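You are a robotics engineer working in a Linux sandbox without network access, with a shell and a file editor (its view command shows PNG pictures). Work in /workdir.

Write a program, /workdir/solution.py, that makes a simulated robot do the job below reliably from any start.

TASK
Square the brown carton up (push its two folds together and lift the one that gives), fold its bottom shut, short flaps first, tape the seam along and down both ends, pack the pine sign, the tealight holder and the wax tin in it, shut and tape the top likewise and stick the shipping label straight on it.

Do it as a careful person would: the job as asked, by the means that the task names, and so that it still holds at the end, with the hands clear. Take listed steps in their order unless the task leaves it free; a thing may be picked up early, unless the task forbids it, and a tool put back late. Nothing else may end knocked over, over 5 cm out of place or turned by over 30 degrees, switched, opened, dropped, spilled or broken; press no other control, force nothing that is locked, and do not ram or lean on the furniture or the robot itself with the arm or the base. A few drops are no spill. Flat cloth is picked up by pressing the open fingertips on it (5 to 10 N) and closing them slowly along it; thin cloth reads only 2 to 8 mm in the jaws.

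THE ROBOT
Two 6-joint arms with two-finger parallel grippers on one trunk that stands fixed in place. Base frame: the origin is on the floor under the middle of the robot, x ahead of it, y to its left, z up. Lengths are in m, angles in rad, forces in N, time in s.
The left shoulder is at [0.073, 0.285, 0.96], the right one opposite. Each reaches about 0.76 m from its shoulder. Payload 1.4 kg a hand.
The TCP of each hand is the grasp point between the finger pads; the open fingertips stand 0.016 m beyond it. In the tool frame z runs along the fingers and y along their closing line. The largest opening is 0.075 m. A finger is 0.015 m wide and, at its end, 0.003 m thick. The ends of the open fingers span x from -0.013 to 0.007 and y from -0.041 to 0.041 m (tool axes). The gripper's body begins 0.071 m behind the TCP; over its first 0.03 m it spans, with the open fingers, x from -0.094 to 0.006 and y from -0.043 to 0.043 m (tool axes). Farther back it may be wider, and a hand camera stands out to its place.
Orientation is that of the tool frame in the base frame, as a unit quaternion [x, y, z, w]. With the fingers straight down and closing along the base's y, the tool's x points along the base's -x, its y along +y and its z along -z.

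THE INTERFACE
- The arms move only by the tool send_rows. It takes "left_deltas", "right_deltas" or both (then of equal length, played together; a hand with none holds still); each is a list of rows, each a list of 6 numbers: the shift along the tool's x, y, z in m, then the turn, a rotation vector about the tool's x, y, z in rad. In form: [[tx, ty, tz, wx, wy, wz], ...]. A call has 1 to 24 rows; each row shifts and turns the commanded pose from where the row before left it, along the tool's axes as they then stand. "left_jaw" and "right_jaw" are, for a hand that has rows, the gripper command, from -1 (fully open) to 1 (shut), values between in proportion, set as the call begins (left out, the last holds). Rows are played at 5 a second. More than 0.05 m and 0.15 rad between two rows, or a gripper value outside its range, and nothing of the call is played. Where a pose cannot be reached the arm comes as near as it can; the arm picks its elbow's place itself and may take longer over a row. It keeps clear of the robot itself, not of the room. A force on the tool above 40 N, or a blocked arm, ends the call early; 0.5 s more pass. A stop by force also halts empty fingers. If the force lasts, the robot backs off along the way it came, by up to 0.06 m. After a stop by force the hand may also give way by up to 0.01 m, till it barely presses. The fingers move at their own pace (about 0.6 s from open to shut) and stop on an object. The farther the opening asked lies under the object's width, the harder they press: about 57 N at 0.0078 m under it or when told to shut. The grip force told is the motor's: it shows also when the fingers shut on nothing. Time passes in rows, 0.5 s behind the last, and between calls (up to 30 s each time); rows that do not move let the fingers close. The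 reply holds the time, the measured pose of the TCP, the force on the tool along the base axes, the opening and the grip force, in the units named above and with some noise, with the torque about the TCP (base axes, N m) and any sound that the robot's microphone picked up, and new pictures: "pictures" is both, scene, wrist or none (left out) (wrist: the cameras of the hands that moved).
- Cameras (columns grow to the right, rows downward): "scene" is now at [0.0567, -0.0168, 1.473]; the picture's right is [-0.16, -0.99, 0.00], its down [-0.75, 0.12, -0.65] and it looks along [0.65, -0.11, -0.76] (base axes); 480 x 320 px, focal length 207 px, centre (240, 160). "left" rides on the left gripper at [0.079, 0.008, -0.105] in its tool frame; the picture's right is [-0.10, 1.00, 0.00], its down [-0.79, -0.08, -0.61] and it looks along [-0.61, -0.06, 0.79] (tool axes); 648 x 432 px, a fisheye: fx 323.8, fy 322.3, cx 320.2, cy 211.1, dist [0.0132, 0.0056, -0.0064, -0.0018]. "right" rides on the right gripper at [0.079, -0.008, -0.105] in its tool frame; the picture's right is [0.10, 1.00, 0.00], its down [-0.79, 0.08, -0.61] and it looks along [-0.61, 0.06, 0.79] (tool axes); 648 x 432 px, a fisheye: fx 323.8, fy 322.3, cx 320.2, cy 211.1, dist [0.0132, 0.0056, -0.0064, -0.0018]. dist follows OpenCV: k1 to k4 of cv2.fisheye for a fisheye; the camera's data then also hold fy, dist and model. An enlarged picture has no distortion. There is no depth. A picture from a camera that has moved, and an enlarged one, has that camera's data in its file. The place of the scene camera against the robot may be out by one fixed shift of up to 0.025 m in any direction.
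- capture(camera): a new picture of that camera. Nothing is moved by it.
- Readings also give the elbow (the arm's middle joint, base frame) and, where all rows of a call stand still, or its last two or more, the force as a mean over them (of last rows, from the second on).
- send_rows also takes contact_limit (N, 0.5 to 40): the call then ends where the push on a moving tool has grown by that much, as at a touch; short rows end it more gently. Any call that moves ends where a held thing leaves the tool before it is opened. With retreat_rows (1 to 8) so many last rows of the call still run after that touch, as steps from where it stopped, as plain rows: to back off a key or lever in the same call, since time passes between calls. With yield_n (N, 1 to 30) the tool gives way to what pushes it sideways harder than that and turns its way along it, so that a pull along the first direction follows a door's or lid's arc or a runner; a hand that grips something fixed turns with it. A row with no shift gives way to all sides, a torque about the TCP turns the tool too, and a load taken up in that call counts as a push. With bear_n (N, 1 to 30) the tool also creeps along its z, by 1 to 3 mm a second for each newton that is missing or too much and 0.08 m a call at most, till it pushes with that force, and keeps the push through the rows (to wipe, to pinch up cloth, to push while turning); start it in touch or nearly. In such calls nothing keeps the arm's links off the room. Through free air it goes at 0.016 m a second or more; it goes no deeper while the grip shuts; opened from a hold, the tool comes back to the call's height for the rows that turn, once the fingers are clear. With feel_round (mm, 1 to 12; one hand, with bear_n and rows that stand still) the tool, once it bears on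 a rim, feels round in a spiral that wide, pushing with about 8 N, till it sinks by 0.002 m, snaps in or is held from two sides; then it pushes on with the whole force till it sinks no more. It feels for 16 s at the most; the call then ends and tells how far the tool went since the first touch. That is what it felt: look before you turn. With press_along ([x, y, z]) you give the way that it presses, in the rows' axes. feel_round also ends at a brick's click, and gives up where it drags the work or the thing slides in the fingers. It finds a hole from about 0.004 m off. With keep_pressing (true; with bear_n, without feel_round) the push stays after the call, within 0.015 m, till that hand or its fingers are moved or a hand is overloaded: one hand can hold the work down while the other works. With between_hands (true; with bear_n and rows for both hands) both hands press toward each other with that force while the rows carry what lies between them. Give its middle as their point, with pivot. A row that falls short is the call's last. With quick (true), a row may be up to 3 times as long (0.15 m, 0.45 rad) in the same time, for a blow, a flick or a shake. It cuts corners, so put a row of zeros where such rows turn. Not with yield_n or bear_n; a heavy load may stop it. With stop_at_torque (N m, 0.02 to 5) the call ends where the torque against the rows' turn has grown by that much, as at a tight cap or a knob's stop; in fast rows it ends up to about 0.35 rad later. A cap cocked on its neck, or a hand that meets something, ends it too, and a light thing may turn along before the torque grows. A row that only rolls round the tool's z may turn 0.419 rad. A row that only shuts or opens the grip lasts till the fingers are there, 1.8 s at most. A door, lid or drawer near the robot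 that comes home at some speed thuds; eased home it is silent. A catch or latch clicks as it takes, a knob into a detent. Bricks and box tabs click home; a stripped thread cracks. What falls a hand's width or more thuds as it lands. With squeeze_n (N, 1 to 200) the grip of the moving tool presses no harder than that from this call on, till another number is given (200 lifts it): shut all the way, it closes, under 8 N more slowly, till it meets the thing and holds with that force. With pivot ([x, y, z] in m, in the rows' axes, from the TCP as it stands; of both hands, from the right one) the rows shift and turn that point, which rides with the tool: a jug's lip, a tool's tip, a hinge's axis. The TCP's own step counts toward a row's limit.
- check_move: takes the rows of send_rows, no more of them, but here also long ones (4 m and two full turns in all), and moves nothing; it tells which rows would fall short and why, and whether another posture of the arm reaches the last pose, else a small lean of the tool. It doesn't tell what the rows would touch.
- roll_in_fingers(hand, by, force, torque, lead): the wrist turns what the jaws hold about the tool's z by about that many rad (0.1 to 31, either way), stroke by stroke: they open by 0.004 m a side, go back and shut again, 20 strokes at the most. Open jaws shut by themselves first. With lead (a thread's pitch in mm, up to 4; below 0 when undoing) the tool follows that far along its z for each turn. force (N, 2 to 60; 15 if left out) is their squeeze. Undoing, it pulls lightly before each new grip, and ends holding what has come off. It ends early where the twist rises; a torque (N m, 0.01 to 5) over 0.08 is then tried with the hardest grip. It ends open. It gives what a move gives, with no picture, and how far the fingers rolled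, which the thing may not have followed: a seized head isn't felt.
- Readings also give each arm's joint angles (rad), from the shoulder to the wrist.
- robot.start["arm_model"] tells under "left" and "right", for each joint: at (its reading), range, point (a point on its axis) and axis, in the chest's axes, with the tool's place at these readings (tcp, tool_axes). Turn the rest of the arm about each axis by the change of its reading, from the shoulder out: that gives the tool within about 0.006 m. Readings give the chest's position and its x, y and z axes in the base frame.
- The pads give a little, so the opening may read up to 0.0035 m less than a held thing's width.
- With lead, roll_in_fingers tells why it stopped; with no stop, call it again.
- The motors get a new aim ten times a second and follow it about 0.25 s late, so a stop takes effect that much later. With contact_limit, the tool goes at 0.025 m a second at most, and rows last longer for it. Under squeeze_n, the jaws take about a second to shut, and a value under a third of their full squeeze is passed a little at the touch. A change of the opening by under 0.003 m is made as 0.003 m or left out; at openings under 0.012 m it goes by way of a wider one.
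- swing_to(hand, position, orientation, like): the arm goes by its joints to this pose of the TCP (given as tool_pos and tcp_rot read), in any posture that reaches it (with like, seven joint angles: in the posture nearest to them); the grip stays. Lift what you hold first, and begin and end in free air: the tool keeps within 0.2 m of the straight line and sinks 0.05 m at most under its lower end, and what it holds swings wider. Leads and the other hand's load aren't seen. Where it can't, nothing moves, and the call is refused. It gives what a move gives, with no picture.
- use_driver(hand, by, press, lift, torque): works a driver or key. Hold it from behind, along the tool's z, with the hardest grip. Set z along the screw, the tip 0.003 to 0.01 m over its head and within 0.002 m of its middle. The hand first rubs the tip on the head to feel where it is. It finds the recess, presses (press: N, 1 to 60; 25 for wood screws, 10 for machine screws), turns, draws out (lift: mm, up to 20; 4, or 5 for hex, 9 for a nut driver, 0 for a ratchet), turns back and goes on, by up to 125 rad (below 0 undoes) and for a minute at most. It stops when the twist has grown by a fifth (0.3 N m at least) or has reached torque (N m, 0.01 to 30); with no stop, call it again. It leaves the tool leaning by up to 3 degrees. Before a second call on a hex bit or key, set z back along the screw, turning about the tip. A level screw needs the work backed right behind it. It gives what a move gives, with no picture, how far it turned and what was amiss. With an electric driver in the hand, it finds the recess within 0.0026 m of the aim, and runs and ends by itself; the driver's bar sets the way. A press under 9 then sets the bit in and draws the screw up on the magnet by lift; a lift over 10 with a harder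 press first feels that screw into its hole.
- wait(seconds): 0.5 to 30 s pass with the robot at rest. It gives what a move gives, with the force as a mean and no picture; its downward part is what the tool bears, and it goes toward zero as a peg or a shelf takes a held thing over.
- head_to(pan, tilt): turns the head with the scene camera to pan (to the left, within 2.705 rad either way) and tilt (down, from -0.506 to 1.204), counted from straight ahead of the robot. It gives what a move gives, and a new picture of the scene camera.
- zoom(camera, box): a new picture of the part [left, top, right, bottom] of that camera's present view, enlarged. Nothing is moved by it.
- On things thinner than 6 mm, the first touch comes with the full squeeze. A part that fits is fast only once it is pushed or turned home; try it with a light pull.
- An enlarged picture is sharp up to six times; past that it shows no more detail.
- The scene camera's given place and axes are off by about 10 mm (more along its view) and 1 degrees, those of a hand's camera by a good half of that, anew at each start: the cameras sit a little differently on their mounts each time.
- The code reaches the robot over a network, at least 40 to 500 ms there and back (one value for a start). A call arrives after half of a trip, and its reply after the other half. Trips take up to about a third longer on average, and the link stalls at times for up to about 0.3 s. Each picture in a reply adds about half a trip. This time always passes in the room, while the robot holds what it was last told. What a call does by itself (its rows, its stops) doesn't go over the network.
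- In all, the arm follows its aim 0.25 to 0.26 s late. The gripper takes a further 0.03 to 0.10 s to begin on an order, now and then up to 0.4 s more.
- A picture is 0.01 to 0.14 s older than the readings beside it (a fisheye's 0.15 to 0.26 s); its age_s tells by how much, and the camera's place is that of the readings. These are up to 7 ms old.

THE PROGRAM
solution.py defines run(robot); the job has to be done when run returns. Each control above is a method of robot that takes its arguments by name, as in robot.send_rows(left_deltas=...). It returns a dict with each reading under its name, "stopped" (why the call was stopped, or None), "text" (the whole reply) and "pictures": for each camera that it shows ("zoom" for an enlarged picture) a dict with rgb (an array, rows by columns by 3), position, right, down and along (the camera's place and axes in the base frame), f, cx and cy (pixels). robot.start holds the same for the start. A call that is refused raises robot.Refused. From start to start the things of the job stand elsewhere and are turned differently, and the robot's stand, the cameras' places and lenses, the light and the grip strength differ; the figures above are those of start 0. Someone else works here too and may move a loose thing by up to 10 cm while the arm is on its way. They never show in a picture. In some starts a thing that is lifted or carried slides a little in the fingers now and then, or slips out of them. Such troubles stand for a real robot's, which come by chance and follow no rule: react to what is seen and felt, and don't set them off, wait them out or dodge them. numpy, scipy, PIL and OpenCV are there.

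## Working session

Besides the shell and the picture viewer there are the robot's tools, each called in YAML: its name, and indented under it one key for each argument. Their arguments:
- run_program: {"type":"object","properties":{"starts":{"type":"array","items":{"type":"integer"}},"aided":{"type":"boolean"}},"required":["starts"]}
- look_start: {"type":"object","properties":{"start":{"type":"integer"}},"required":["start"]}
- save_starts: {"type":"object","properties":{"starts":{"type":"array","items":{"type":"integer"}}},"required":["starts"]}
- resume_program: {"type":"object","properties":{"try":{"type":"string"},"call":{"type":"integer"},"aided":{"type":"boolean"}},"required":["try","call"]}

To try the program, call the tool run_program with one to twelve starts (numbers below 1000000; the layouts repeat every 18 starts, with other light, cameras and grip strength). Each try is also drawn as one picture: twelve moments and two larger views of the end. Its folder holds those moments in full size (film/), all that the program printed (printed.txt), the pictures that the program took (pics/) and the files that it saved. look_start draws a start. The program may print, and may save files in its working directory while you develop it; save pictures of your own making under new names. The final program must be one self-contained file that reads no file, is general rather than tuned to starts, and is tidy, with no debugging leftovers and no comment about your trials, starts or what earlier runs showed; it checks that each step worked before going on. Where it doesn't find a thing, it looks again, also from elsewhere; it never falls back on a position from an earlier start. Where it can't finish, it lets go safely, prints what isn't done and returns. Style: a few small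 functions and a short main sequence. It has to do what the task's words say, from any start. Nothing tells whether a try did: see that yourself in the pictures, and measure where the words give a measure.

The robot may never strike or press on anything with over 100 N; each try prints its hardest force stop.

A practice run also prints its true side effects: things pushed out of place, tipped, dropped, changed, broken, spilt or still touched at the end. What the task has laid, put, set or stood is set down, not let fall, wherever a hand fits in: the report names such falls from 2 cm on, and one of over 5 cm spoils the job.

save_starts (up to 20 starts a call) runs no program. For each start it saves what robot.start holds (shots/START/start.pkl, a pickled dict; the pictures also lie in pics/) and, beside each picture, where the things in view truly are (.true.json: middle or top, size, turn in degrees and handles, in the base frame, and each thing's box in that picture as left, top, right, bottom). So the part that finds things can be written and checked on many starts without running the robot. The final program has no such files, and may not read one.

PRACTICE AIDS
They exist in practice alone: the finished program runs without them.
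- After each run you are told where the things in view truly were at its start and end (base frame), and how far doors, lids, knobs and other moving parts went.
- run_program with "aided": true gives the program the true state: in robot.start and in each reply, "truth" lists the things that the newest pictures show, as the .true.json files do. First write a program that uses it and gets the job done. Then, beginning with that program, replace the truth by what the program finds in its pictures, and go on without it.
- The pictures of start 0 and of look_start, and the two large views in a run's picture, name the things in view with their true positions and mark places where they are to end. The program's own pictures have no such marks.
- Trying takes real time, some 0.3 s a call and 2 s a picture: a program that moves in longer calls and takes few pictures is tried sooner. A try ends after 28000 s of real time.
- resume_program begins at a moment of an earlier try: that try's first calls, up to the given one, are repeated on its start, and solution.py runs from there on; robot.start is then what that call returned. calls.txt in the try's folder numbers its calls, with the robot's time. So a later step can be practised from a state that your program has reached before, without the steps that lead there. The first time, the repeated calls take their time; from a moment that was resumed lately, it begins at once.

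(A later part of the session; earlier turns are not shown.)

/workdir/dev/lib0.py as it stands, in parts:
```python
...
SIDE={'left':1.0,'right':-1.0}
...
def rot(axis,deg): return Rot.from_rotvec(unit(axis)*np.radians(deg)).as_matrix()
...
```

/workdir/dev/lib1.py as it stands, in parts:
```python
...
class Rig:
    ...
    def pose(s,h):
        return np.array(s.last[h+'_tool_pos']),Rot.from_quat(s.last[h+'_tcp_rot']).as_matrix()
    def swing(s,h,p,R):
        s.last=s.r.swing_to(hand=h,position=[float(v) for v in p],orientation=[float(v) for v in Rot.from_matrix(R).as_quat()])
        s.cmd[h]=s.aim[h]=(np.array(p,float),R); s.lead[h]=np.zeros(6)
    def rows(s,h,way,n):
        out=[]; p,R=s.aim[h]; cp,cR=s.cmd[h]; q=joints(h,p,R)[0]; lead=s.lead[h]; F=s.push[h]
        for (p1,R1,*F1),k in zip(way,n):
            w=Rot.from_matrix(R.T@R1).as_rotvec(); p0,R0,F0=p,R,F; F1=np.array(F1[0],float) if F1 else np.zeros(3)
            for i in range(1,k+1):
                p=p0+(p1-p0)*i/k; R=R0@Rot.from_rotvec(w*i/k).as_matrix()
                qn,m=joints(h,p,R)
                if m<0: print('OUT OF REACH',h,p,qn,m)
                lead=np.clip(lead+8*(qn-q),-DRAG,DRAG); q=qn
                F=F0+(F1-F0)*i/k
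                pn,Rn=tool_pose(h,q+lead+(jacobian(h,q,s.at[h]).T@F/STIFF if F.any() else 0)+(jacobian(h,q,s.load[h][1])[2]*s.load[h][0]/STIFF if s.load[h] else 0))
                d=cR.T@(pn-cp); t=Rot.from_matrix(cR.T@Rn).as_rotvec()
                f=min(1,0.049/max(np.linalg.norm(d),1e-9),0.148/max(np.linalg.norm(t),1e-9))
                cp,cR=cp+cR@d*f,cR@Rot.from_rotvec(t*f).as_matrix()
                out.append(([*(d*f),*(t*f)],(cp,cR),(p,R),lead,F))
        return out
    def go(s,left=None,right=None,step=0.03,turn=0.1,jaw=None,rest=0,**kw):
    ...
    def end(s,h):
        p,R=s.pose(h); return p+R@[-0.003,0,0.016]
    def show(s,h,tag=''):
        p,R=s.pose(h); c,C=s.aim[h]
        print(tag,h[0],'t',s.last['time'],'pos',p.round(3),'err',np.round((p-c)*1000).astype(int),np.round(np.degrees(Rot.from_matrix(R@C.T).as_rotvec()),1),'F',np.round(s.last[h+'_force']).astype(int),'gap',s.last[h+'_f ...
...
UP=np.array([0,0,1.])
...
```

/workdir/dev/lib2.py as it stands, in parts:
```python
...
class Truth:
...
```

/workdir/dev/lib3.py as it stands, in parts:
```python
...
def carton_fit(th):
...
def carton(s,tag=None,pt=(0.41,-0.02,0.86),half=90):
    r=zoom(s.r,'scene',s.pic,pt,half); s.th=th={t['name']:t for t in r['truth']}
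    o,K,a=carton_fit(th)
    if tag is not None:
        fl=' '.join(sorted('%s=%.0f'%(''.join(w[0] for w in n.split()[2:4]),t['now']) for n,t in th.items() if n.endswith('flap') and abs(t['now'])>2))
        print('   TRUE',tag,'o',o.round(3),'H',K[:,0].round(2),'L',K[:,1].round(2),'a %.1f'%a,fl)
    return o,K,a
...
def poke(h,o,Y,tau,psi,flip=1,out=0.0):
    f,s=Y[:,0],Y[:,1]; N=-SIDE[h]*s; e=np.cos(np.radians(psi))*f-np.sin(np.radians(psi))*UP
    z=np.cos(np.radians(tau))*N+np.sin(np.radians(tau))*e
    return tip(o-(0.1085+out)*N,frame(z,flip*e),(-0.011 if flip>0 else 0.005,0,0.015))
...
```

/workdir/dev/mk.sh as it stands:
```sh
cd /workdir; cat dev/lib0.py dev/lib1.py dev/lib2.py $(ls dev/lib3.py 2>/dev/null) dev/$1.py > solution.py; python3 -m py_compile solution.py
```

run_program:
  starts: [1]
  aided: true

```text
start 1: the program ran to its end; ended at 71 s after 52 calls; force stops 0; side effects: none; picture: runs/037_start1/film.png
truly, at the start (base frame, m): pine sign middle [0.591, -0.479, 0.764], turned -143.0 degrees; brown carton inside top [0.385, 0.045, 0.818], turned -90.0 degrees; tealight holder middle [0.481, -0.409, 0.775], turned -149.0 degrees; wax tin middle [0.562, -0.354, 0.769], turned -145.0 degrees; shipping label middle [0.505, 0.407, 0.83], turned -90.0 degrees; brown carton left bottom flap middle [0.345, 0.075, 0.748], turned to 0.0 degrees (shut 90.0, open 0.0); brown carton front bottom flap middle [0.341, 0.045, 0.742], turned to 0.0 degrees (shut 90.0, open 0.0); brown carton left wall middle [0.43, 0.075, 0.748], turned to 2.0 degrees (shut 90.0, open 0.0); red tape gun middle [0.434, 0.267, 0.784], turned 0.0 degrees; brown carton left top flap middle [0.515, 0.075, 0.748], turned to 0.0 degrees (shut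 90.0, open 0.0); brown carton back bottom flap middle [0.341, -0.105, 0.751], turned to 0.0 degrees (shut 90.0, open 0.0); brown carton front top flap middle [0.519, 0.045, 0.742], turned to 0.0 degrees (shut 90.0, open 0.0); brown carton back wall middle [0.43, -0.105, 0.751], turned to 178.0 degrees (shut 90.0, open 0.0); brown carton right bottom flap middle [0.345, -0.135, 0.744], turned to -0.0 degrees (shut 90.0, open 0.0); black work board middle [0.44, 0.335, 0.747], turned -90.0 degrees; brown carton right wall middle [0.43, -0.135, 0.744], turned to 2.0 degrees (shut 90.0, open 0.0)
truly, at the end (base frame, m): brown carton middle [0.456, 0.046, 0.742], turned -89.0 degrees; pine sign middle [0.591, -0.479, 0.764], turned -143.0 degrees; brown carton inside top [0.412, 0.046, 0.818], turned -89.0 degrees; tealight holder middle [0.481, -0.409, 0.775], turned -149.0 degrees; wax tin middle [0.562, -0.354, 0.769], turned -145.0 degrees; shipping label middle [0.505, 0.407, 0.83], turned -90.0 degrees; brown carton back wall middle [0.459, -0.103, 0.751], turned to 178.0 degrees (shut 90.0, open 0.0); brown carton back top flap middle [0.547, -0.102, 0.751], turned to 0.0 degrees (shut 90.0, open 0.0); brown carton back bottom flap middle [0.37, -0.105, 0.751], turned to 0.0 degrees (shut 90.0, open 0.0); brown carton front top flap middle [0.545, 0.048, 0.742], turned to 0.1 degrees (shut 90.0, open 0.0); brown carton left wall middle [0.456, 0.077, 0.748], turned to 2.0 degrees (shut 90.0, open 0.0); brown carton left top flap middle [0.541, 0.078, 0.748], turned to 0.0 degrees (shut 90.0, open 0.0); brown carton front bottom flap middle [0.367, 0.045, 0.742], turned to 0.0 degrees (shut 90.0, open 0.0); brown carton left bottom flap middle [0.371, 0.075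, 0.748], turned to 0.0 degrees (shut 90.0, open 0.0); red tape gun middle [0.434, 0.267, 0.784], turned 0.0 degrees; black work board middle [0.44, 0.335, 0.747], turned -90.0 degrees
truly, parts that move: brown carton left bottom flap turns from 90 (shut) to 0 (open) degrees: 0 at the start, 0 to 0 on the way, 0 at the end; brown carton front bottom flap turns from 90 (shut) to 0 (open) degrees: 0 at the start, 0 to 0 on the way, 0 at the end; brown carton left wall turns from 90 (shut) to 0 (open) degrees: 2 at the start, 2 to 2 on the way, 2 at the end; brown carton left top flap turns from 90 (shut) to 0 (open) degrees: 0 at the start, 0 to 0 on the way, 0 at the end; brown carton back bottom flap turns from 90 (shut) to 0 (open) degrees: 0 at the start, 0 to 0 on the way, 0 at the end; brown carton front top flap turns from 90 (shut) to 0 (open) degrees: 0 at the start, 0 to 0.1 on the way, 0.1 at the end; brown carton back wall turns from 90 (shut) to 0 (open) degrees: 178 at the start, 178 to 178 on the way, 178 at the end; brown carton right bottom flap turns from 90 (shut) to 0 (open) degrees: -0 at the start, -0 to -0 on the way, -0 at the end
.4288 -0.061   0.7709] [0.4538 1.5735 0.2402 1.8066 0.221  0.3996] -0.42968420821668074
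OUT OF REACH right [ 0.4288 -0.0573  0.7709] [0.4599 1.5734 0.2402 1.8054 0.2238 0.4053] -0.44541194568550213
OUT OF REACH right [ 0.4288 -0.0535  0.7709] [0.4661 1.5734 0.2402 1.8042 0.2266 0.4108] -0.4613394954131933
OUT OF REACH right [ 0.4288 -0.0498  0.7709] [0.4721 1.5733 0.2402 1.8031 0.2294 0.4164] -0.4774651734116464
OUT OF REACH right [ 0.4288 -0.046   0.7709] [0.4782 1.5732 0.2402 1.8019 0.2322 0.4219] -0.4937872946679045
OUT OF REACH right [ 0.4288 -0.0423  0.7709] [0.4842 1.5731 0.2402 1.8007 0.2349 0.4274] -0.5103041737448477
OUT OF REACH right [ 0.4288 -0.0385  0.7709] [0.4902 1.573  0.2402 1.7995 0.2376 0.4329] -0.5270141253659222
OUT OF REACH right [ 0.4288 -0.0348  0.7709] [0.4961 1.5729 0.2402 1.7983 0.2403 0.4383] -0.5439154649838429
OUT OF REACH right [ 0.4288 -0.031   0.7709] [0.502  1.5729 0.2402 1.7971 0.243  0.4438] -0.5610065093332317
slant side 30 hand [-7. 15. -2.] carton [-4. 11. -0.] F [-4.4, -5.3, 6.4]
OUT OF REACH right [ 0.4288 -0.031   0.7711] [0.502  1.5724 0.2402 1.7975 0.243  0.4438] -0.5610018804363937
OUT OF REACH right [ 0.4288 -0.031   0.7714] [0.502  1.572  0.2402 1.798  0.243  0.4438] -0.5609983435445465
OUT OF REACH right [ 0.4288 -0.031   0.7716] [0.502  1.5716 0.2402 1.7984 0.243  0.4438] -0.5609958986597141
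OUT OF REACH right [ 0.4288 -0.031   0.7719] [0.502  1.5711 0.2402 1.7988 0.243  0.4438] -0.5609945457832943
OUT OF REACH right [ 0.4288 -0.031   0.7819] [0.502  1.5536 0.2402 1.8163 0.243  0.4438] -0.5618358165620729
OUT OF REACH right [ 0.4288 -0.031   0.7919] [0.502  1.5362 0.2402 1.8338 0.243  0.4438] -0.5644233988608938
OUT OF REACH right [ 0.4288 -0.031   0.8019] [0.502  1.5187 0.2402 1.8512 0.243  0.4438] -0.5687549273323667
OUT OF REACH right [ 0.4276 -0.0326  0.8007] [0.5112 1.4945 0.2402 1.7859 0.2047 0.4718] -0.3923952598622482
OUT OF REACH right [ 0.4264 -0.0342  0.7995] [0.5217 1.4719 0.2402 1.721  0.1637 0.4976] -0.2088606111736535
OUT OF REACH right [ 0.4252 -0.0358  0.7983] [0.5336 1.4511 0.2402 1.6563 0.1202 0.5212] -0.12026440257564741
straight side 30 hand [  9. -20.  -1.] carton [ 10. -18.   0.] F [3.9, 8.2, 1.5]
slant 10 hand [14. 35. -7.] carton [10. 26.  0.] F [-12.5, -10.3, 3.6]
straight 10 hand [ -1. -28. -10.] carton [ 4. -8. -0.] F [7.0, 7.6, 2.8]
back 30 hand [ 7. 26. -4.] carton [ 8. 21. -0.] F [-9.5, -7.8, 5.6]
open straight 30 hand [  7. -24.  -4.] carton [  8. -19.   0.] F [4.5, 8.1, 1.9]
```

```bash
cd /workdir && cat > dev/e20.py <<'EOF'
def run(robot):
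    g=Rig(robot); see=Truth(robot)
    for h in SIDE: g.swing(h,*g.pose(h))
    g.go(right=(g.pose('right')[0]+[0,-0.1,0.03],g.pose('right')[1]))
    for tau,flip,P,jaw in ((30,1,10,-0.3),(30,-1,10,-0.3),(18,1,10,-0.3)):
        o,K,a=see.carton('start'); Y=rot(UP,np.degrees(np.arctan2(K[1,0],K[0,0])))
        def both(z,out=0,F=0):
            return {h:(*poke(h,o+z*UP,Y,tau if h=='left' else 30,45 if h=='left' else 70,flip if h=='left' or tau==30 else -1,out),-SIDE[h]*F*Y[:,1]) for h in SIDE}
        a=both(0.1,0.03)
        try:
            for h in SIDE: g.swing(h,*a[h][:2])
        except robot.Refused as e: print(e); continue
        g.go(**both(0,0.02),jaw={'left':jaw,'right':1},rest=1)
        g.go(**both(0,-0.004),step=0.006,rest=1)
        g.go(**both(0,0,P),step=0.006,rest=2); g.show('left'); g.show('right')
        r=g.go(**both(0.015,0,P),step=0.015,pictures='scene'); o1,K1,a1=carton_fit({t['name']:t for t in r['truth']}); print(r['time'],o1,K1[:,1],a1); g.show('left'); g.show('right')
        for k in range(2):
            r=robot.capture(camera='scene'); o1,K1,a1=carton_fit({t['name']:t for t in r['truth']}); print(r['text'][:12],o1,K1[:,1],a1); robot.wait(seconds=1)
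        g.go(**both(0,0,P),step=0.005,rest=1)
        g.go(**both(0,0.025),step=0.008,rest=1); g.go(**both(0.1,0.03))
EOF
sed -i "s/if m<0: print('OUT OF REACH',h,p,qn,m)/if m<0 and i==k: print('OUT OF REACH',h,p.round(2),qn.round(1),round(m,2))/" dev/lib1.py; sh dev/mk.sh e20
```

```text
(no output)
```

resume_program:
  try: "033_start1"
  call: 125
  aided: true

```text
start 1: the program ran to its end; ended at 247 s after 46 calls; force stops 0; side effects: none; picture: runs/038_start1/film.png
truly, at the start (base frame, m): pine sign middle [0.591, -0.479, 0.764], turned -143.0 degrees; brown carton inside top [0.385, 0.045, 0.818], turned -90.0 degrees; tealight holder middle [0.481, -0.409, 0.775], turned -149.0 degrees; wax tin middle [0.562, -0.354, 0.769], turned -145.0 degrees; shipping label middle [0.505, 0.407, 0.83], turned -90.0 degrees; brown carton left bottom flap middle [0.345, 0.075, 0.748], turned to 0.0 degrees (shut 90.0, open 0.0); brown carton front bottom flap middle [0.341, 0.045, 0.742], turned to 0.0 degrees (shut 90.0, open 0.0); brown carton left wall middle [0.43, 0.075, 0.748], turned to 2.0 degrees (shut 90.0, open 0.0); red tape gun middle [0.434, 0.267, 0.784], turned 0.0 degrees; brown carton left top flap middle [0.515, 0.075, 0.748], turned to 0.0 degrees (shut 90.0, open 0.0); brown carton back bottom flap middle [0.341, -0.105, 0.751], turned to 0.0 degrees (shut 90.0, open 0.0); brown carton front top flap middle [0.519, 0.045, 0.742], turned to 0.0 degrees (shut 90.0, open 0.0); brown carton back wall middle [0.43, -0.105, 0.751], turned to 178.0 degrees (shut 90.0, open 0.0); brown carton right bottom flap middle [0.345, -0.135, 0.744], turned to -0.0 degrees (shut 90.0, open 0.0); black work board middle [0.44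, 0.335, 0.747], turned -90.0 degrees; brown carton right wall middle [0.43, -0.135, 0.744], turned to 2.0 degrees (shut 90.0, open 0.0)
truly, at the end (base frame, m): brown carton middle [0.422, -0.104, 0.742], turned -91.0 degrees; pine sign middle [0.591, -0.479, 0.764], turned -143.0 degrees; tealight holder middle [0.481, -0.409, 0.775], turned -149.0 degrees; wax tin middle [0.562, -0.354, 0.769], turned -145.0 degrees; shipping label middle [0.505, 0.407, 0.83], turned -90.0 degrees; brown carton left wall middle [0.424, -0.002, 0.819], turned to 85.8 degrees (shut 90.0, open 0.0); brown carton right wall middle [0.421, -0.216, 0.818], turned to 85.8 degrees (shut 90.0, open 0.0); brown carton left top flap middle [0.509, -0.004, 0.819], turned to 1.2 degrees (shut 90.0, open 0.0); brown carton right top flap middle [0.506, -0.217, 0.818], turned to -0.0 degrees (shut 90.0, open 0.0); brown carton right bottom flap middle [0.336, -0.215, 0.818], turned to -0.0 degrees (shut 90.0, open 0.0); brown carton left bottom flap middle [0.339, -0.002, 0.819], turned to 0.3 degrees (shut 90.0, open 0.0); brown carton back wall middle [0.422, -0.115, 0.895], turned to 94.2 degrees (shut 90.0, open 0.0); brown carton back top flap middle [0.511, -0.116, 0.895], turned to 0.0 degrees (shut 90.0, open 0.0); brown carton back bottom flap middle [0.334, -0.114, 0.895], turned to 0.0 degrees (shut 90.0, open 0.0); brown carton front bottom flap middle [0.334, -0.103, 0.743], turned to 1.1 degrees (shut 90.0, open 0.0); red tape gun middle [0.434, 0.267, 0.784], turned 0.0 degrees
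truly, parts that move: brown carton left bottom flap turns from 90 (shut) to 0 (open) degrees: 0 at the start, 0 to 0.3 on the way, 0.3 at the end; brown carton front bottom flap turns from 90 (shut) to 0 (open) degrees: 0 at the start, 0 to 1.2 on the way, 1.1 at the end; brown carton left wall turns from 90 (shut) to 0 (open) degrees: 2 at the start, 2 to 90.1 on the way, 85.8 at the end; brown carton left top flap turns from 90 (shut) to 0 (open) degrees: 0 at the start, 0 to 1.2 on the way, 1.2 at the end; brown carton back bottom flap turns from 90 (shut) to 0 (open) degrees: 0 at the start, 0 to 0 on the way, 0 at the end; brown carton front top flap turns from 90 (shut) to 0 (open) degrees: 0 at the start, 0 to 0 on the way, 0 at the end; brown carton back wall turns from 90 (shut) to 0 (open) degrees: 178 at the start, 89.9 to 178 on the way, 94.2 at the end; brown carton right bottom flap turns from 90 (shut) to 0 (open) degrees: -0 at the start, -0 to -0 on the way, -0 at the end
   TRUE start o [ 0.428 -0.114  0.819] H [ 1.   -0.03  0.  ] L [ 0.03  1.   -0.  ] a 90.1 
 l t 206.1 pos [0.429 0.003 0.825] err [ -4 -10   8] [-1.2 -0.9 -2.1] F [ 4  5 -3] gap 0.0488
 r t 206.1 pos [ 0.421 -0.233  0.814] err [-4  8 -2] [ 1.5  1.2 -0.1] F [-2 -4 -1] gap 0.0
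207.0 [ 0.4278 -0.1123  0.8186] [0.0492 0.9988 0.0012] 88.22117537680519
 l t 207.0 pos [0.429 0.004 0.838] err [-4 -9  5] [-1.2 -1.1 -2.4] F [ 4  3 -6] gap 0.0488
 r t 207.0 pos [ 0.423 -0.233  0.831] err [-1  8 -1] [ 1.3  0.4 -0. ] F [-1 -5 -5] gap 0.0
taken [ 0.4277 -0.1123  0.8186] [0.0499 0.9988 0.0011] 88.22337161308008
taken [ 0.4277 -0.1121  0.8186] [0.0502 0.9987 0.0012] 88.20833002301066
OUT OF REACH right [ 0.42 -0.27  0.92] [-0.3  0.3  1.9  1.   1.1 -2.1] -0.02
   TRUE start o [ 0.428 -0.113  0.819] H [ 1.   -0.05  0.  ] L [0.05 1.   0.  ] a 87.6 
 l t 223.1 pos [0.426 0.006 0.828] err [-6 -5  7] [-1.  -0.6 -1.9] F [3 6 0] gap 0.0488
 r t 223.1 pos [ 0.417 -0.233  0.82 ] err [-3  3 -2] [1.  1.  0.5] F [-3 -2  0] gap 0.0
223.9 [ 0.4292 -0.1104  0.8186] [0.0396 0.9992 0.0007] 87.15881914280172
 l t 223.9 pos [0.423 0.006 0.834] err [-9 -5 -2] [-0.9 -0.2 -2.1] F [ 5  5 -8] gap 0.0488
 r t 223.9 pos [ 0.418 -0.233  0.833] err [-2  3 -4] [1.  0.7 0.3] F [ 4 -8 -4] gap 0.0
taken [ 0.4292 -0.1105  0.8186] [0.0393 0.9992 0.0007] 87.16589607493432
taken [ 0.4292 -0.1104  0.8186] [0.0396 0.9992 0.0007] 87.15881914280172
   TRUE start o [ 0.43  -0.112  0.818] H [ 1.   -0.03  0.  ] L [0.03 1.   0.  ] a 86.5 
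 l t 239.0 pos [0.432 0.007 0.819] err [-6 -7  5] [-0.7 -0.4 -1.9] F [ 4  4 -2] gap 0.049
 r t 239.0 pos [ 0.423 -0.232  0.819] err [-2  4 -3] [0.6 0.6 0.3] F [-3 -4  1] gap 0.0
239.8 [ 0.4192 -0.1084  0.8237] [ 0.0369  0.9993 -0.0005] 86.7635862441404
 l t 239.8 pos [0.428 0.009 0.825] err [-10  -6  -4] [-0.6  0.  -2.3] F [ 4  4 -8] gap 0.049
 r t 239.8 pos [ 0.422 -0.231  0.831] err [-3  4 -6] [0.8 0.9 0.3] F [ 4 -9 -6] gap 0.0
taken [ 0.419  -0.1084  0.8249] [ 0.0392  0.9992 -0.0044] 86.90355682681272
taken [ 0.4173 -0.1078  0.8235] [ 0.0425  0.9991 -0.007 ] 86.81799152452429
```

```bash
cd /workdir && cat > dev/e20.py <<'EOF'
def run(robot):
    g=Rig(robot); see=Truth(robot)
    for h in SIDE: g.swing(h,*g.pose(h))
    g.go(right=(g.pose('right')[0]+[0,-0.1,0.03],g.pose('right')[1]))
    for tau,P,mode in ((30,20,'ff'),(20,14,'ff'),(25,12,'bear')):
        o,K,a=see.carton('start'); Y=rot(UP,np.degrees(np.arctan2(K[1,0],K[0,0])))
        def both(z,out=0,F=0):
            return {h:(*poke(h,o+z*UP,Y,tau if h=='left' else 28,38 if h=='left' else 70,1,out),-SIDE[h]*F*Y[:,1]) for h in SIDE}
        a=both(0.1,0.03)
        for h in SIDE: g.swing(h,*a[h][:2])
        g.go(**both(0,0.02),jaw={'left':-0.8,'right':1},rest=1)
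        g.go(**both(0,-0.004),step=0.006,rest=1)
        kw=dict(bear_n=P,between_hands=True,keep_pressing=True) if mode=='bear' else {}; F=0 if kw else P
        g.go(**both(0,0,F),step=0.006,rest=8 if kw else 2,**kw); see.carton((tau,P,mode)); g.show('left'); g.show('right')
        g.go(**both(0.035,0,F),step=0.006,rest=3,**kw); see.carton('up'); g.show('left'); g.show('right')
        g.go(**both(0.02,0,F),step=0.006,rest=3,**kw); see.carton('down'); g.show('left'); g.show('right')
        g.go(**both(0,0,F),step=0.005,rest=1,**kw)
        g.go(**both(0,0.025),step=0.008,rest=1); g.go(**both(0.1,0.03))
EOF
sh dev/mk.sh e20
```

```text
(no output)
```

resume_program:
  try: "033_start1"
  call: 125
  aided: true

```text
start 1: the program crashed; ended at 199 s after 7 calls; force stops 0; side effects: none; picture: runs/039_start1/film.png
truly, at the start (base frame, m): pine sign middle [0.591, -0.479, 0.764], turned -143.0 degrees; brown carton inside top [0.385, 0.045, 0.818], turned -90.0 degrees; tealight holder middle [0.481, -0.409, 0.775], turned -149.0 degrees; wax tin middle [0.562, -0.354, 0.769], turned -145.0 degrees; shipping label middle [0.505, 0.407, 0.83], turned -90.0 degrees; brown carton left bottom flap middle [0.345, 0.075, 0.748], turned to 0.0 degrees (shut 90.0, open 0.0); brown carton front bottom flap middle [0.341, 0.045, 0.742], turned to 0.0 degrees (shut 90.0, open 0.0); brown carton left wall middle [0.43, 0.075, 0.748], turned to 2.0 degrees (shut 90.0, open 0.0); red tape gun middle [0.434, 0.267, 0.784], turned 0.0 degrees; brown carton left top flap middle [0.515, 0.075, 0.748], turned to 0.0 degrees (shut 90.0, open 0.0); brown carton back bottom flap middle [0.341, -0.105, 0.751], turned to 0.0 degrees (shut 90.0,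 open 0.0); brown carton front top flap middle [0.519, 0.045, 0.742], turned to 0.0 degrees (shut 90.0, open 0.0); brown carton back wall middle [0.43, -0.105, 0.751], turned to 178.0 degrees (shut 90.0, open 0.0); brown carton right bottom flap middle [0.345, -0.135, 0.744], turned to -0.0 degrees (shut 90.0, open 0.0); black work board middle [0.44, 0.335, 0.747], turned -90.0 degrees; brown carton right wall middle [0.43, -0.135, 0.744], turned to 2.0 degrees (shut 90.0, open 0.0)
truly, at the end (base frame, m): brown carton middle [0.428, -0.114, 0.742], turned -92.0 degrees; pine sign middle [0.591, -0.479, 0.764], turned -143.0 degrees; tealight holder middle [0.481, -0.409, 0.775], turned -149.0 degrees; wax tin middle [0.562, -0.354, 0.769], turned -145.0 degrees; shipping label middle [0.505, 0.407, 0.83], turned -90.0 degrees; brown carton left wall middle [0.431, -0.007, 0.819], turned to 90.1 degrees (shut 90.0, open 0.0); brown carton left top flap middle [0.516, -0.011, 0.819], turned to 1.2 degrees (shut 90.0, open 0.0); brown carton left bottom flap middle [0.346, -0.005, 0.819], turned to 0.3 degrees (shut 90.0, open 0.0); brown carton right wall middle [0.424, -0.221, 0.819], turned to 90.1 degrees (shut 90.0, open 0.0); brown carton back wall middle [0.428, -0.114, 0.895], turned to 89.9 degrees (shut 90.0, open 0.0); brown carton right top flap middle [0.509, -0.224, 0.819], turned to -0.0 degrees (shut 90.0, open 0.0); brown carton right bottom flap middle [0.339, -0.218, 0.818], turned to -0.0 degrees (shut 90.0, open 0.0); brown carton back top flap middle [0.516, -0.117, 0.895], turned to 0.0 degrees (shut 90.0, open 0.0); brown carton back bottom flap middle [0.339, -0.111, 0.895], turned to 0.0 degrees (shut 90.0, open 0.0); brown carton front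 bottom flap middle [0.339, -0.111, 0.743], turned to 1.2 degrees (shut 90.0, open 0.0); red tape gun middle [0.434, 0.267, 0.784], turned 0.0 degrees
truly, parts that move: brown carton left bottom flap turns from 90 (shut) to 0 (open) degrees: 0 at the start, 0 to 0.3 on the way, 0.3 at the end; brown carton front bottom flap turns from 90 (shut) to 0 (open) degrees: 0 at the start, 0 to 1.2 on the way, 1.2 at the end; brown carton left wall turns from 90 (shut) to 0 (open) degrees: 2 at the start, 2 to 90.1 on the way, 90.1 at the end; brown carton left top flap turns from 90 (shut) to 0 (open) degrees: 0 at the start, 0 to 1.2 on the way, 1.2 at the end; brown carton back bottom flap turns from 90 (shut) to 0 (open) degrees: 0 at the start, 0 to 0 on the way, 0 at the end; brown carton front top flap turns from 90 (shut) to 0 (open) degrees: 0 at the start, 0 to 0 on the way, 0 at the end; brown carton back wall turns from 90 (shut) to 0 (open) degrees: 178 at the start, 89.9 to 178 on the way, 89.9 at the end; brown carton right bottom flap turns from 90 (shut) to 0 (open) degrees: -0 at the start, -0 to -0 on the way, -0 at the end
   TRUE start o [ 0.428 -0.114  0.819] H [ 1.   -0.03  0.  ] L [ 0.03  1.   -0.  ] a 90.1 
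Traceback (most recent call last):
  File "solution.py", line 263, in run
    for h in SIDE: g.swing(h,*a[h][:2])
                   ~~~~~~~^^^^^^^^^^^^^
  File "solution.py", line 50, in swing
    s.last=s.r.swing_to(hand=h,position=[float(v) for v in p],orientation=[float(v) for v in Rot.from_matrix(R).as_quat()])
           ~~~~~~~~~~~~^^^^^^^^^^^^^^^^^^^^^^^^^^^^^^^^^^^^^^^^^^^^^^^^^^^^^^^^^^^^^^^^^^^^^^^^^^^^^^^^^^^^^^^^^^^^^^^^^^^^
Refused: it found no way there; nothing moved
```

```bash
cd /workdir && sed -i "s/tau if h=='left' else 28,38 if h=='left' else 70/tau if h=='left' else 33,38 if h=='left' else 75/; s/    for tau,P,mode in ((30,20,'ff'),(20,14,'ff'),(25,12,'bear')):/    for tau,P,mode in ((30,20,'ff'),(20,14,'ff'),(25,12,'bear')):/; s/        for h in SIDE: g.swing(h,\*a\[h\]\[:2\])/        g.go(**a,step=0.04,turn=0.14)/" dev/e20.py; sh dev/mk.sh e20
```

```text
(no output)
```

resume_program:
  try: "033_start1"
  call: 125
  aided: true

```text
start 1: the program ran to its end; ended at 248 s after 43 calls; force stops 0; side effects: none; picture: runs/040_start1/film.png
truly, at the start (base frame, m): pine sign middle [0.591, -0.479, 0.764], turned -143.0 degrees; brown carton inside top [0.385, 0.045, 0.818], turned -90.0 degrees; tealight holder middle [0.481, -0.409, 0.775], turned -149.0 degrees; wax tin middle [0.562, -0.354, 0.769], turned -145.0 degrees; shipping label middle [0.505, 0.407, 0.83], turned -90.0 degrees; brown carton left bottom flap middle [0.345, 0.075, 0.748], turned to 0.0 degrees (shut 90.0, open 0.0); brown carton front bottom flap middle [0.341, 0.045, 0.742], turned to 0.0 degrees (shut 90.0, open 0.0); brown carton left wall middle [0.43, 0.075, 0.748], turned to 2.0 degrees (shut 90.0, open 0.0); red tape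 gun middle [0.434, 0.267, 0.784], turned 0.0 degrees; brown carton left top flap middle [0.515, 0.075, 0.748], turned to 0.0 degrees (shut 90.0, open 0.0); brown carton back bottom flap middle [0.341, -0.105, 0.751], turned to 0.0 degrees (shut 90.0, open 0.0); brown carton front top flap middle [0.519, 0.045, 0.742], turned to 0.0 degrees (shut 90.0, open 0.0); brown carton back wall middle [0.43, -0.105, 0.751], turned to 178.0 degrees (shut 90.0, open 0.0); brown carton right bottom flap middle [0.345, -0.135, 0.744], turned to -0.0 degrees (shut 90.0, open 0.0); black work board middle [0.44, 0.335, 0.747], turned -90.0 degrees; brown carton right wall middle [0.43, -0.135, 0.744], turned to 2.0 degrees (shut 90.0, open 0.0)
truly, at the end (base frame, m): brown carton middle [0.442, -0.144, 0.742], turned -90.0 degrees; pine sign middle [0.591, -0.479, 0.764], turned -143.0 degrees; brown carton inside top [0.397, -0.143, 0.818], turned -90.0 degrees; tealight holder middle [0.481, -0.409, 0.775], turned -149.0 degrees; wax tin middle [0.562, -0.354, 0.769], turned -145.0 degrees; shipping label middle [0.505, 0.407, 0.83], turned -90.0 degrees; brown carton left wall middle [0.442, -0.031, 0.818], turned to 94.4 degrees (shut 90.0, open 0.0); brown carton back wall middle [0.442, -0.132, 0.895], turned to 85.6 degrees (shut 90.0, open 0.0); brown carton right wall middle [0.442, -0.245, 0.819], turned to 94.4 degrees (shut 90.0, open 0.0); brown carton back bottom flap middle [0.353, -0.132, 0.895], turned to 0.1 degrees (shut 90.0, open 0.0); brown carton right bottom flap middle [0.357, -0.244, 0.818], turned to 0.2 degrees (shut 90.0, open 0.0); brown carton left bottom flap middle [0.357, -0.032, 0.818], turned to 1.4 degrees (shut 90.0, open 0.0); brown carton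 left top flap middle [0.527, -0.032, 0.818], turned to 1.2 degrees (shut 90.0, open 0.0); brown carton back top flap middle [0.531, -0.132, 0.895], turned to 0.0 degrees (shut 90.0, open 0.0); brown carton right top flap middle [0.526, -0.245, 0.818], turned to -0.0 degrees (shut 90.0, open 0.0); brown carton front bottom flap middle [0.353, -0.143, 0.742], turned to 1.0 degrees (shut 90.0, open 0.0)
truly, parts that move: brown carton left bottom flap turns from 90 (shut) to 0 (open) degrees: 0 at the start, 0 to 6.6 on the way, 1.4 at the end; brown carton front bottom flap turns from 90 (shut) to 0 (open) degrees: 0 at the start, 0 to 1.2 on the way, 1 at the end; brown carton left wall turns from 90 (shut) to 0 (open) degrees: 2 at the start, 2 to 95.2 on the way, 94.4 at the end; brown carton left top flap turns from 90 (shut) to 0 (open) degrees: 0 at the start, 0 to 1.2 on the way, 1.2 at the end; brown carton back bottom flap turns from 90 (shut) to 0 (open) degrees: 0 at the start, 0 to 0.1 on the way, 0.1 at the end; brown carton front top flap turns from 90 (shut) to 0 (open) degrees: 0 at the start, 0 to 0 on the way, 0 at the end; brown carton back wall turns from 90 (shut) to 0 (open) degrees: 178 at the start, 84.8 to 178 on the way, 85.6 at the end; brown carton right bottom flap turns from 90 (shut) to 0 (open) degrees: -0 at the start, -0 to 0.2 on the way, 0.2 at the end
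4 -1] gap 0.067
 r t 207.6 pos [ 0.417 -0.23   0.819] err [-7 11  1] [2.5 1.4 1. ] F [ -4 -13   0] gap 0.0
   TRUE up o [ 0.424 -0.111  0.821] H [ 1.   -0.09  0.  ] L [ 0.09  1.   -0.02] a 88.8 
 l t 210.0 pos [0.43  0.002 0.857] err [ -3 -11   5] [-1.4 -1.4 -2.5] F [ 7 11 -7] gap 0.067
 r t 210.0 pos [ 0.414 -0.23   0.852] err [-10  11  -1] [2.6 2.2 1.2] F [ -2 -14  -5] gap 0.0
   TRUE down o [ 0.424 -0.111  0.821] H [ 1.   -0.09  0.  ] L [ 0.09  1.   -0.02] a 88.8 
 l t 211.9 pos [0.43  0.002 0.848] err [ -3 -11  10] [-1.5 -1.5 -2.5] F [ 0 18  5] gap 0.067
 r t 211.9 pos [ 0.414 -0.229  0.84 ] err [-10  12   2] [2.5 1.6 1.5] F [ -1 -16   4] gap 0.0
   TRUE start o [ 0.424 -0.113  0.819] H [ 1.   -0.05 -0.  ] L [0.05 1.   0.  ] a 87.4 
   TRUE (20, 14, 'ff') o [ 0.419 -0.112  0.819] H [ 1.   -0.07  0.01] L [0.07 1.   0.  ] a 88.3 
 l t 223.8 pos [0.428 0.003 0.823] err [ -6 -10   8] [-1.  -1.2 -2.3] F [ 3  7 -3] gap 0.0672
 r t 223.8 pos [ 0.414 -0.232  0.817] err [-4  8  0] [1.5 0.9 1. ] F [-5 -7 -1] gap 0.0
   TRUE up o [ 0.413 -0.11   0.841] H [ 1.   -0.09 -0.03] L [ 0.09  1.   -0.01] a 88.1 
 l t 226.3 pos [0.425 0.005 0.845] err [-9 -8 -5] [-0.2  0.7 -2.6] F [ 5  6 -8] gap 0.067
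 r t 226.3 pos [ 0.411 -0.231  0.85 ] err [-7  9 -3] [2.1 1.7 1.3] F [-2 -9 -5] gap 0.0
   TRUE down o [ 0.416 -0.111  0.836] H [ 1.   -0.09 -0.01] L [ 0.09  1.   -0.01] a 88.0 
 l t 228.1 pos [0.428 0.005 0.839] err [-7 -9  4] [-0.6 -0.3 -2.6] F [-4 13  6] gap 0.067
 r t 228.1 pos [ 0.412 -0.231  0.839] err [-7  9  1] [1.9 0.9 1.2] F [  0 -11   3] gap 0.0
   TRUE start o [ 0.413 -0.11   0.819] H [ 1.   -0.06 -0.  ] L [0.06 1.   0.  ] a 87.1 
   TRUE (25, 12, 'bear') o [ 0.423 -0.111  0.819] H [ 1.   -0.06  0.  ] L [0.06 1.   0.  ] a 90.0 
 l t 239.4 pos [0.43  0.005 0.822] err [  7 -11   6] [ 0.4 -1.9  3.4] F [-5 12  8] gap 0.067
 r t 239.4 pos [ 0.413 -0.23   0.803] err [  8   7 -14] [-4.3  1.5 -2.7] F [  5 -12  -2] gap 0.0
   TRUE up o [ 0.422 -0.104  0.818] H [ 0.99 -0.13  0.  ] L [ 0.13  0.99 -0.  ] a 94.5 lb=4
 l t 241.9 pos [0.427 0.009 0.812] err [  3  -7 -39] [5.3 5.  7.5] F [-1 13 -7] gap 0.067
 r t 241.9 pos [ 0.419 -0.222  0.841] err [ 13  15 -12] [-7.1 -0.2 -4.6] F [  3 -12  -3] gap 0.0
   TRUE down o [ 0.436 -0.108  0.818] H [ 0.99 -0.12  0.  ] L [ 0.12  0.99 -0.  ] a 94.6 lb=7
 l t 243.7 pos [0.442 0.004 0.812] err [ 18 -12 -24] [4.9 3.5 9.1] F [-4 16  7] gap 0.067
 r t 243.7 pos [ 0.417 -0.225  0.821] err [ 11  12 -17] [-8.8 -0.3 -6.2] F [  0 -14   4] gap 0.0
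```

```bash
cd /workdir && cat > dev/e20.py <<'EOF'
def run(robot):
    g=Rig(robot); see=Truth(robot)
    for h in SIDE: g.swing(h,*g.pose(h))
    g.go(right=(g.pose('right')[0]+[0,-0.1,0.03],g.pose('right')[1]))
    last=None
    for tau,flip,P in ((20,1,12),(30,1,12),(12,1,12),(25,1,12),(20,1,20),(20,-1,12),(30,-1,12),(45,-1,12)):
        o,K,a=see.carton(); Y=rot(UP,np.degrees(np.arctan2(K[1,0],K[0,0])))
        def both(z,out=0,F=0):
            return {h:(*poke(h,o+z*UP,Y,tau if h=='left' else 33,42 if h=='left' else 75,flip if h=='left' else 1,out),-SIDE[h]*F*Y[:,1]) for h in SIDE}
        if flip!=last: g.go(**both(0.1,0.03),step=0.04,turn=0.14) if last is None else (g.go(left=(g.aim['left'][0]+[0,0.03,0.1],g.aim['left'][1])),g.swing('left',*both(0.1,0.03)['left'][:2]))
        last=flip
        g.go(**both(0,0.02),jaw={'left':-0.8,'right':1},rest=1)
        g.go(**both(0,-0.004),step=0.006,rest=1)
        g.go(**both(0,0,P),step=0.006,rest=2); z0=np.array([g.end(h)[2] for h in SIDE])
        g.go(**both(0.03,0,P),step=0.006,rest=1); o1,K1,a1=see.carton()
        print(tau,flip,P,'hands',((np.array([g.end(h)[2] for h in SIDE])-z0)*1000).round(),'walls',((o1[2]-o[2]+np.array([1,-1])*0.107*K1[2,1])*1000).round(),'Hz %.2f a %.0f'%(K1[2,0],a1),g.last['left_force'],g.last['right_force'])
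        g.go(**both(0,0,P),step=0.006)
        g.go(**both(0,0.025),step=0.008,rest=1)
EOF
sh dev/mk.sh e20
```

```text
(no output)
```

resume_program:
  try: "033_start1"
  call: 125
  aided: true

```text
start 1: the program ran to its end; ended at 287 s after 71 calls; force stops 0; side effects: none; picture: runs/041_start1/film.png
truly, at the start (base frame, m): pine sign middle [0.591, -0.479, 0.764], turned -143.0 degrees; brown carton inside top [0.385, 0.045, 0.818], turned -90.0 degrees; tealight holder middle [0.481, -0.409, 0.775], turned -149.0 degrees; wax tin middle [0.562, -0.354, 0.769], turned -145.0 degrees; shipping label middle [0.505, 0.407, 0.83], turned -90.0 degrees; brown carton left bottom flap middle [0.345, 0.075, 0.748], turned to 0.0 degrees (shut 90.0, open 0.0); brown carton front bottom flap middle [0.341, 0.045, 0.742], turned to 0.0 degrees (shut 90.0, open 0.0); brown carton left wall middle [0.43, 0.075, 0.748], turned to 2.0 degrees (shut 90.0, open 0.0); red tape gun middle [0.434, 0.267, 0.784], turned 0.0 degrees; brown carton left top flap middle [0.515, 0.075, 0.748], turned to 0.0 degrees (shut 90.0, open 0.0); brown carton back bottom flap middle [0.341, -0.105, 0.751], turned to 0.0 degrees (shut 90.0, open 0.0); brown carton front top flap middle [0.519, 0.045, 0.742], turned to 0.0 degrees (shut 90.0, open 0.0); brown carton back wall middle [0.43, -0.105, 0.751], turned to 178.0 degrees (shut 90.0, open 0.0); brown carton right bottom flap middle [0.345, -0.135, 0.744], turned to -0.0 degrees (shut 90.0, open 0.0); black work board middle [0.44, 0.335, 0.747], turned -90.0 degrees; brown carton right wall middle [0.43, -0.135, 0.744], turned to 2.0 degrees (shut 90.0, open 0.0)
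truly, at the end (base frame, m): brown carton middle [0.369, -0.038, 0.742], turned -77.0 degrees; brown carton inside top [0.326, -0.048, 0.818], turned -77.0 degrees; tealight holder middle [0.481, -0.409, 0.775], turned -149.0 degrees; wax tin middle [0.562, -0.354, 0.769], turned -145.0 degrees; shipping label middle [0.505, 0.407, 0.83], turned -90.0 degrees; brown carton right wall middle [0.398, -0.162, 0.815], turned to 73.7 degrees (shut 90.0, open 0.0); brown carton left wall middle [0.35, 0.046, 0.816], turned to 73.7 degrees (shut 90.0, open 0.0); brown carton right top flap middle [0.481, -0.143, 0.815], turned to -0.0 degrees (shut 90.0, open 0.0); brown carton right bottom flap middle [0.315, -0.181, 0.815], turned to 0.9 degrees (shut 90.0, open 0.0); brown carton left top flap middle [0.433, 0.064, 0.816], turned to 1.1 degrees (shut 90.0, open 0.0); brown carton left bottom flap middle [0.267, 0.027, 0.816], turned to 0.3 degrees (shut 90.0, open 0.0); brown carton back wall middle [0.379, -0.078, 0.889], turned to 106.3 degrees (shut 90.0, open 0.0); brown carton back top flap middle [0.465, -0.058, 0.889], turned to 0.1 degrees (shut 90.0, open 0.0); brown carton back bottom flap middle [0.292, -0.098, 0.889], turned to 0.1 degrees (shut 90.0, open 0.0); brown carton front top flap middle [0.456, -0.018, 0.742], turned to 0.7 degrees (shut 90.0, open 0.0); brown carton front bottom flap middle [0.283, -0.058, 0.742], turned to 1.1 degrees (shut 90.0, open 0.0)
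truly, parts that move: brown carton left bottom flap turns from 90 (shut) to 0 (open) degrees: 0 at the start, 0 to 0.3 on the way, 0.3 at the end; brown carton front bottom flap turns from 90 (shut) to 0 (open) degrees: 0 at the start, 0 to 1.2 on the way, 1.1 at the end; brown carton left wall turns from 90 (shut) to 0 (open) degrees: 2 at the start, 2 to 90.1 on the way, 73.7 at the end; brown carton left top flap turns from 90 (shut) to 0 (open) degrees: 0 at the start, 0 to 1.2 on the way, 1.1 at the end; brown carton back bottom flap turns from 90 (shut) to 0 (open) degrees: 0 at the start, 0 to 0.1 on the way, 0.1 at the end; brown carton front top flap turns from 90 (shut) to 0 (open) degrees: 0 at the start, 0 to 0.7 on the way, 0.7 at the end; brown carton back wall turns from 90 (shut) to 0 (open) degrees: 178 at the start, 89.9 to 178 on the way, 106.3 at the end; brown carton right bottom flap turns from 90 (shut) to 0 (open) degrees: -0 at the start, -0 to 1.1 on the way, 0.9 at the end
20 1 12 hands [15. 27.] walls [15. 17.] Hz -0.03 a 88 [5.0, 4.4, -7.8] [-1.1, -7.2, -5.0]
30 1 12 hands [28. 28.] walls [0. 3.] Hz -0.00 a 87 [4.8, 4.6, -6.7] [-1.5, -7.0, -5.1]
12 1 12 hands [17. 28.] walls [17. 19.] Hz -0.04 a 88 [4.8, 5.5, -8.1] [-1.7, -6.9, -4.8]
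25 1 12 hands [21. 29.] walls [0. 4.] Hz -0.00 a 87 [4.5, 5.2, -6.9] [-0.5, -6.4, -5.5]
20 1 20 hands [45. 24.] walls [ 17. 152.] Hz 0.18 a 39 [3.4, -0.1, -7.6] [-1.9, -0.9, -5.9]
OUT OF REACH right [ 0.4  -0.28  0.82] [-0.3  0.6  2.   0.8  1.  -2.2] -0.14
TEXT ['right hand out of reach, approached as far as the arm can: row 1 (row 1: joint 6 at its end (1 is at the shoulder); short by 0.005 m and 0.017 rad)']
OUT OF REACH right [ 0.4  -0.25  0.82] [-0.2  0.5  2.1  0.7  1.  -2.1] -0.01
OUT OF REACH right [ 0.4  -0.26  0.82] [-0.2  0.5  2.1  0.7  1.  -2.1] -0.03
OUT OF REACH right [ 0.4  -0.26  0.85] [-0.2  0.5  2.   0.8  1.  -2.1] -0.03
20 -1 12 hands [23. 30.] walls [23. 38.] Hz 0.01 a 77 [3.9, 5.8, -8.2] [0.0, -7.3, -4.6]
OUT OF REACH right [ 0.4  -0.26  0.82] [-0.2  0.5  2.1  0.7  1.  -2.1] -0.03
OUT OF REACH right [ 0.4  -0.28  0.82] [-0.3  0.6  2.   0.9  1.  -2.2] -0.16
OUT OF REACH right [ 0.41 -0.25  0.82] [-0.2  0.6  1.9  0.9  1.  -2.2] -0.15
OUT OF REACH right [ 0.4  -0.23  0.82] [-0.1  0.5  2.   0.7  1.  -2.1] -0.02
OUT OF REACH right [ 0.4  -0.23  0.82] [-0.2  0.6  2.   0.8  1.  -2.1] -0.04
OUT OF REACH right [ 0.4  -0.23  0.85] [-0.2  0.5  2.   0.9  1.  -2.1] -0.04
30 -1 12 hands [29. 37.] walls [-1. 41.] Hz -0.00 a 66 [1.2, 3.4, -7.2] [0.3, -3.2, -5.3]
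OUT OF REACH right [ 0.4  -0.23  0.82] [-0.2  0.6  2.   0.8  1.  -2.1] -0.04
OUT OF REACH right [ 0.41 -0.26  0.82] [-0.2  0.6  1.9  0.9  1.  -2.2] -0.17
TEXT ['right hand out of reach, approached as far as the arm can: row 5 (row 5: joint 6 at its end (1 is at the shoulder); short by 0.008 m and 0.017 rad)']
OUT OF REACH right [ 0.4  -0.23  0.81] [-0.1  0.6  2.   0.8  1.  -2.2] -0.1
45 -1 12 hands [29. 45.] walls [ 2. 48.] Hz 0.02 a 66 [-1.1, 8.5, -5.4] [1.8, -7.5, -4.2]
OUT OF REACH right [ 0.4  -0.23  0.81] [-0.2  0.6  2.   0.8  1.  -2.2] -0.12
```

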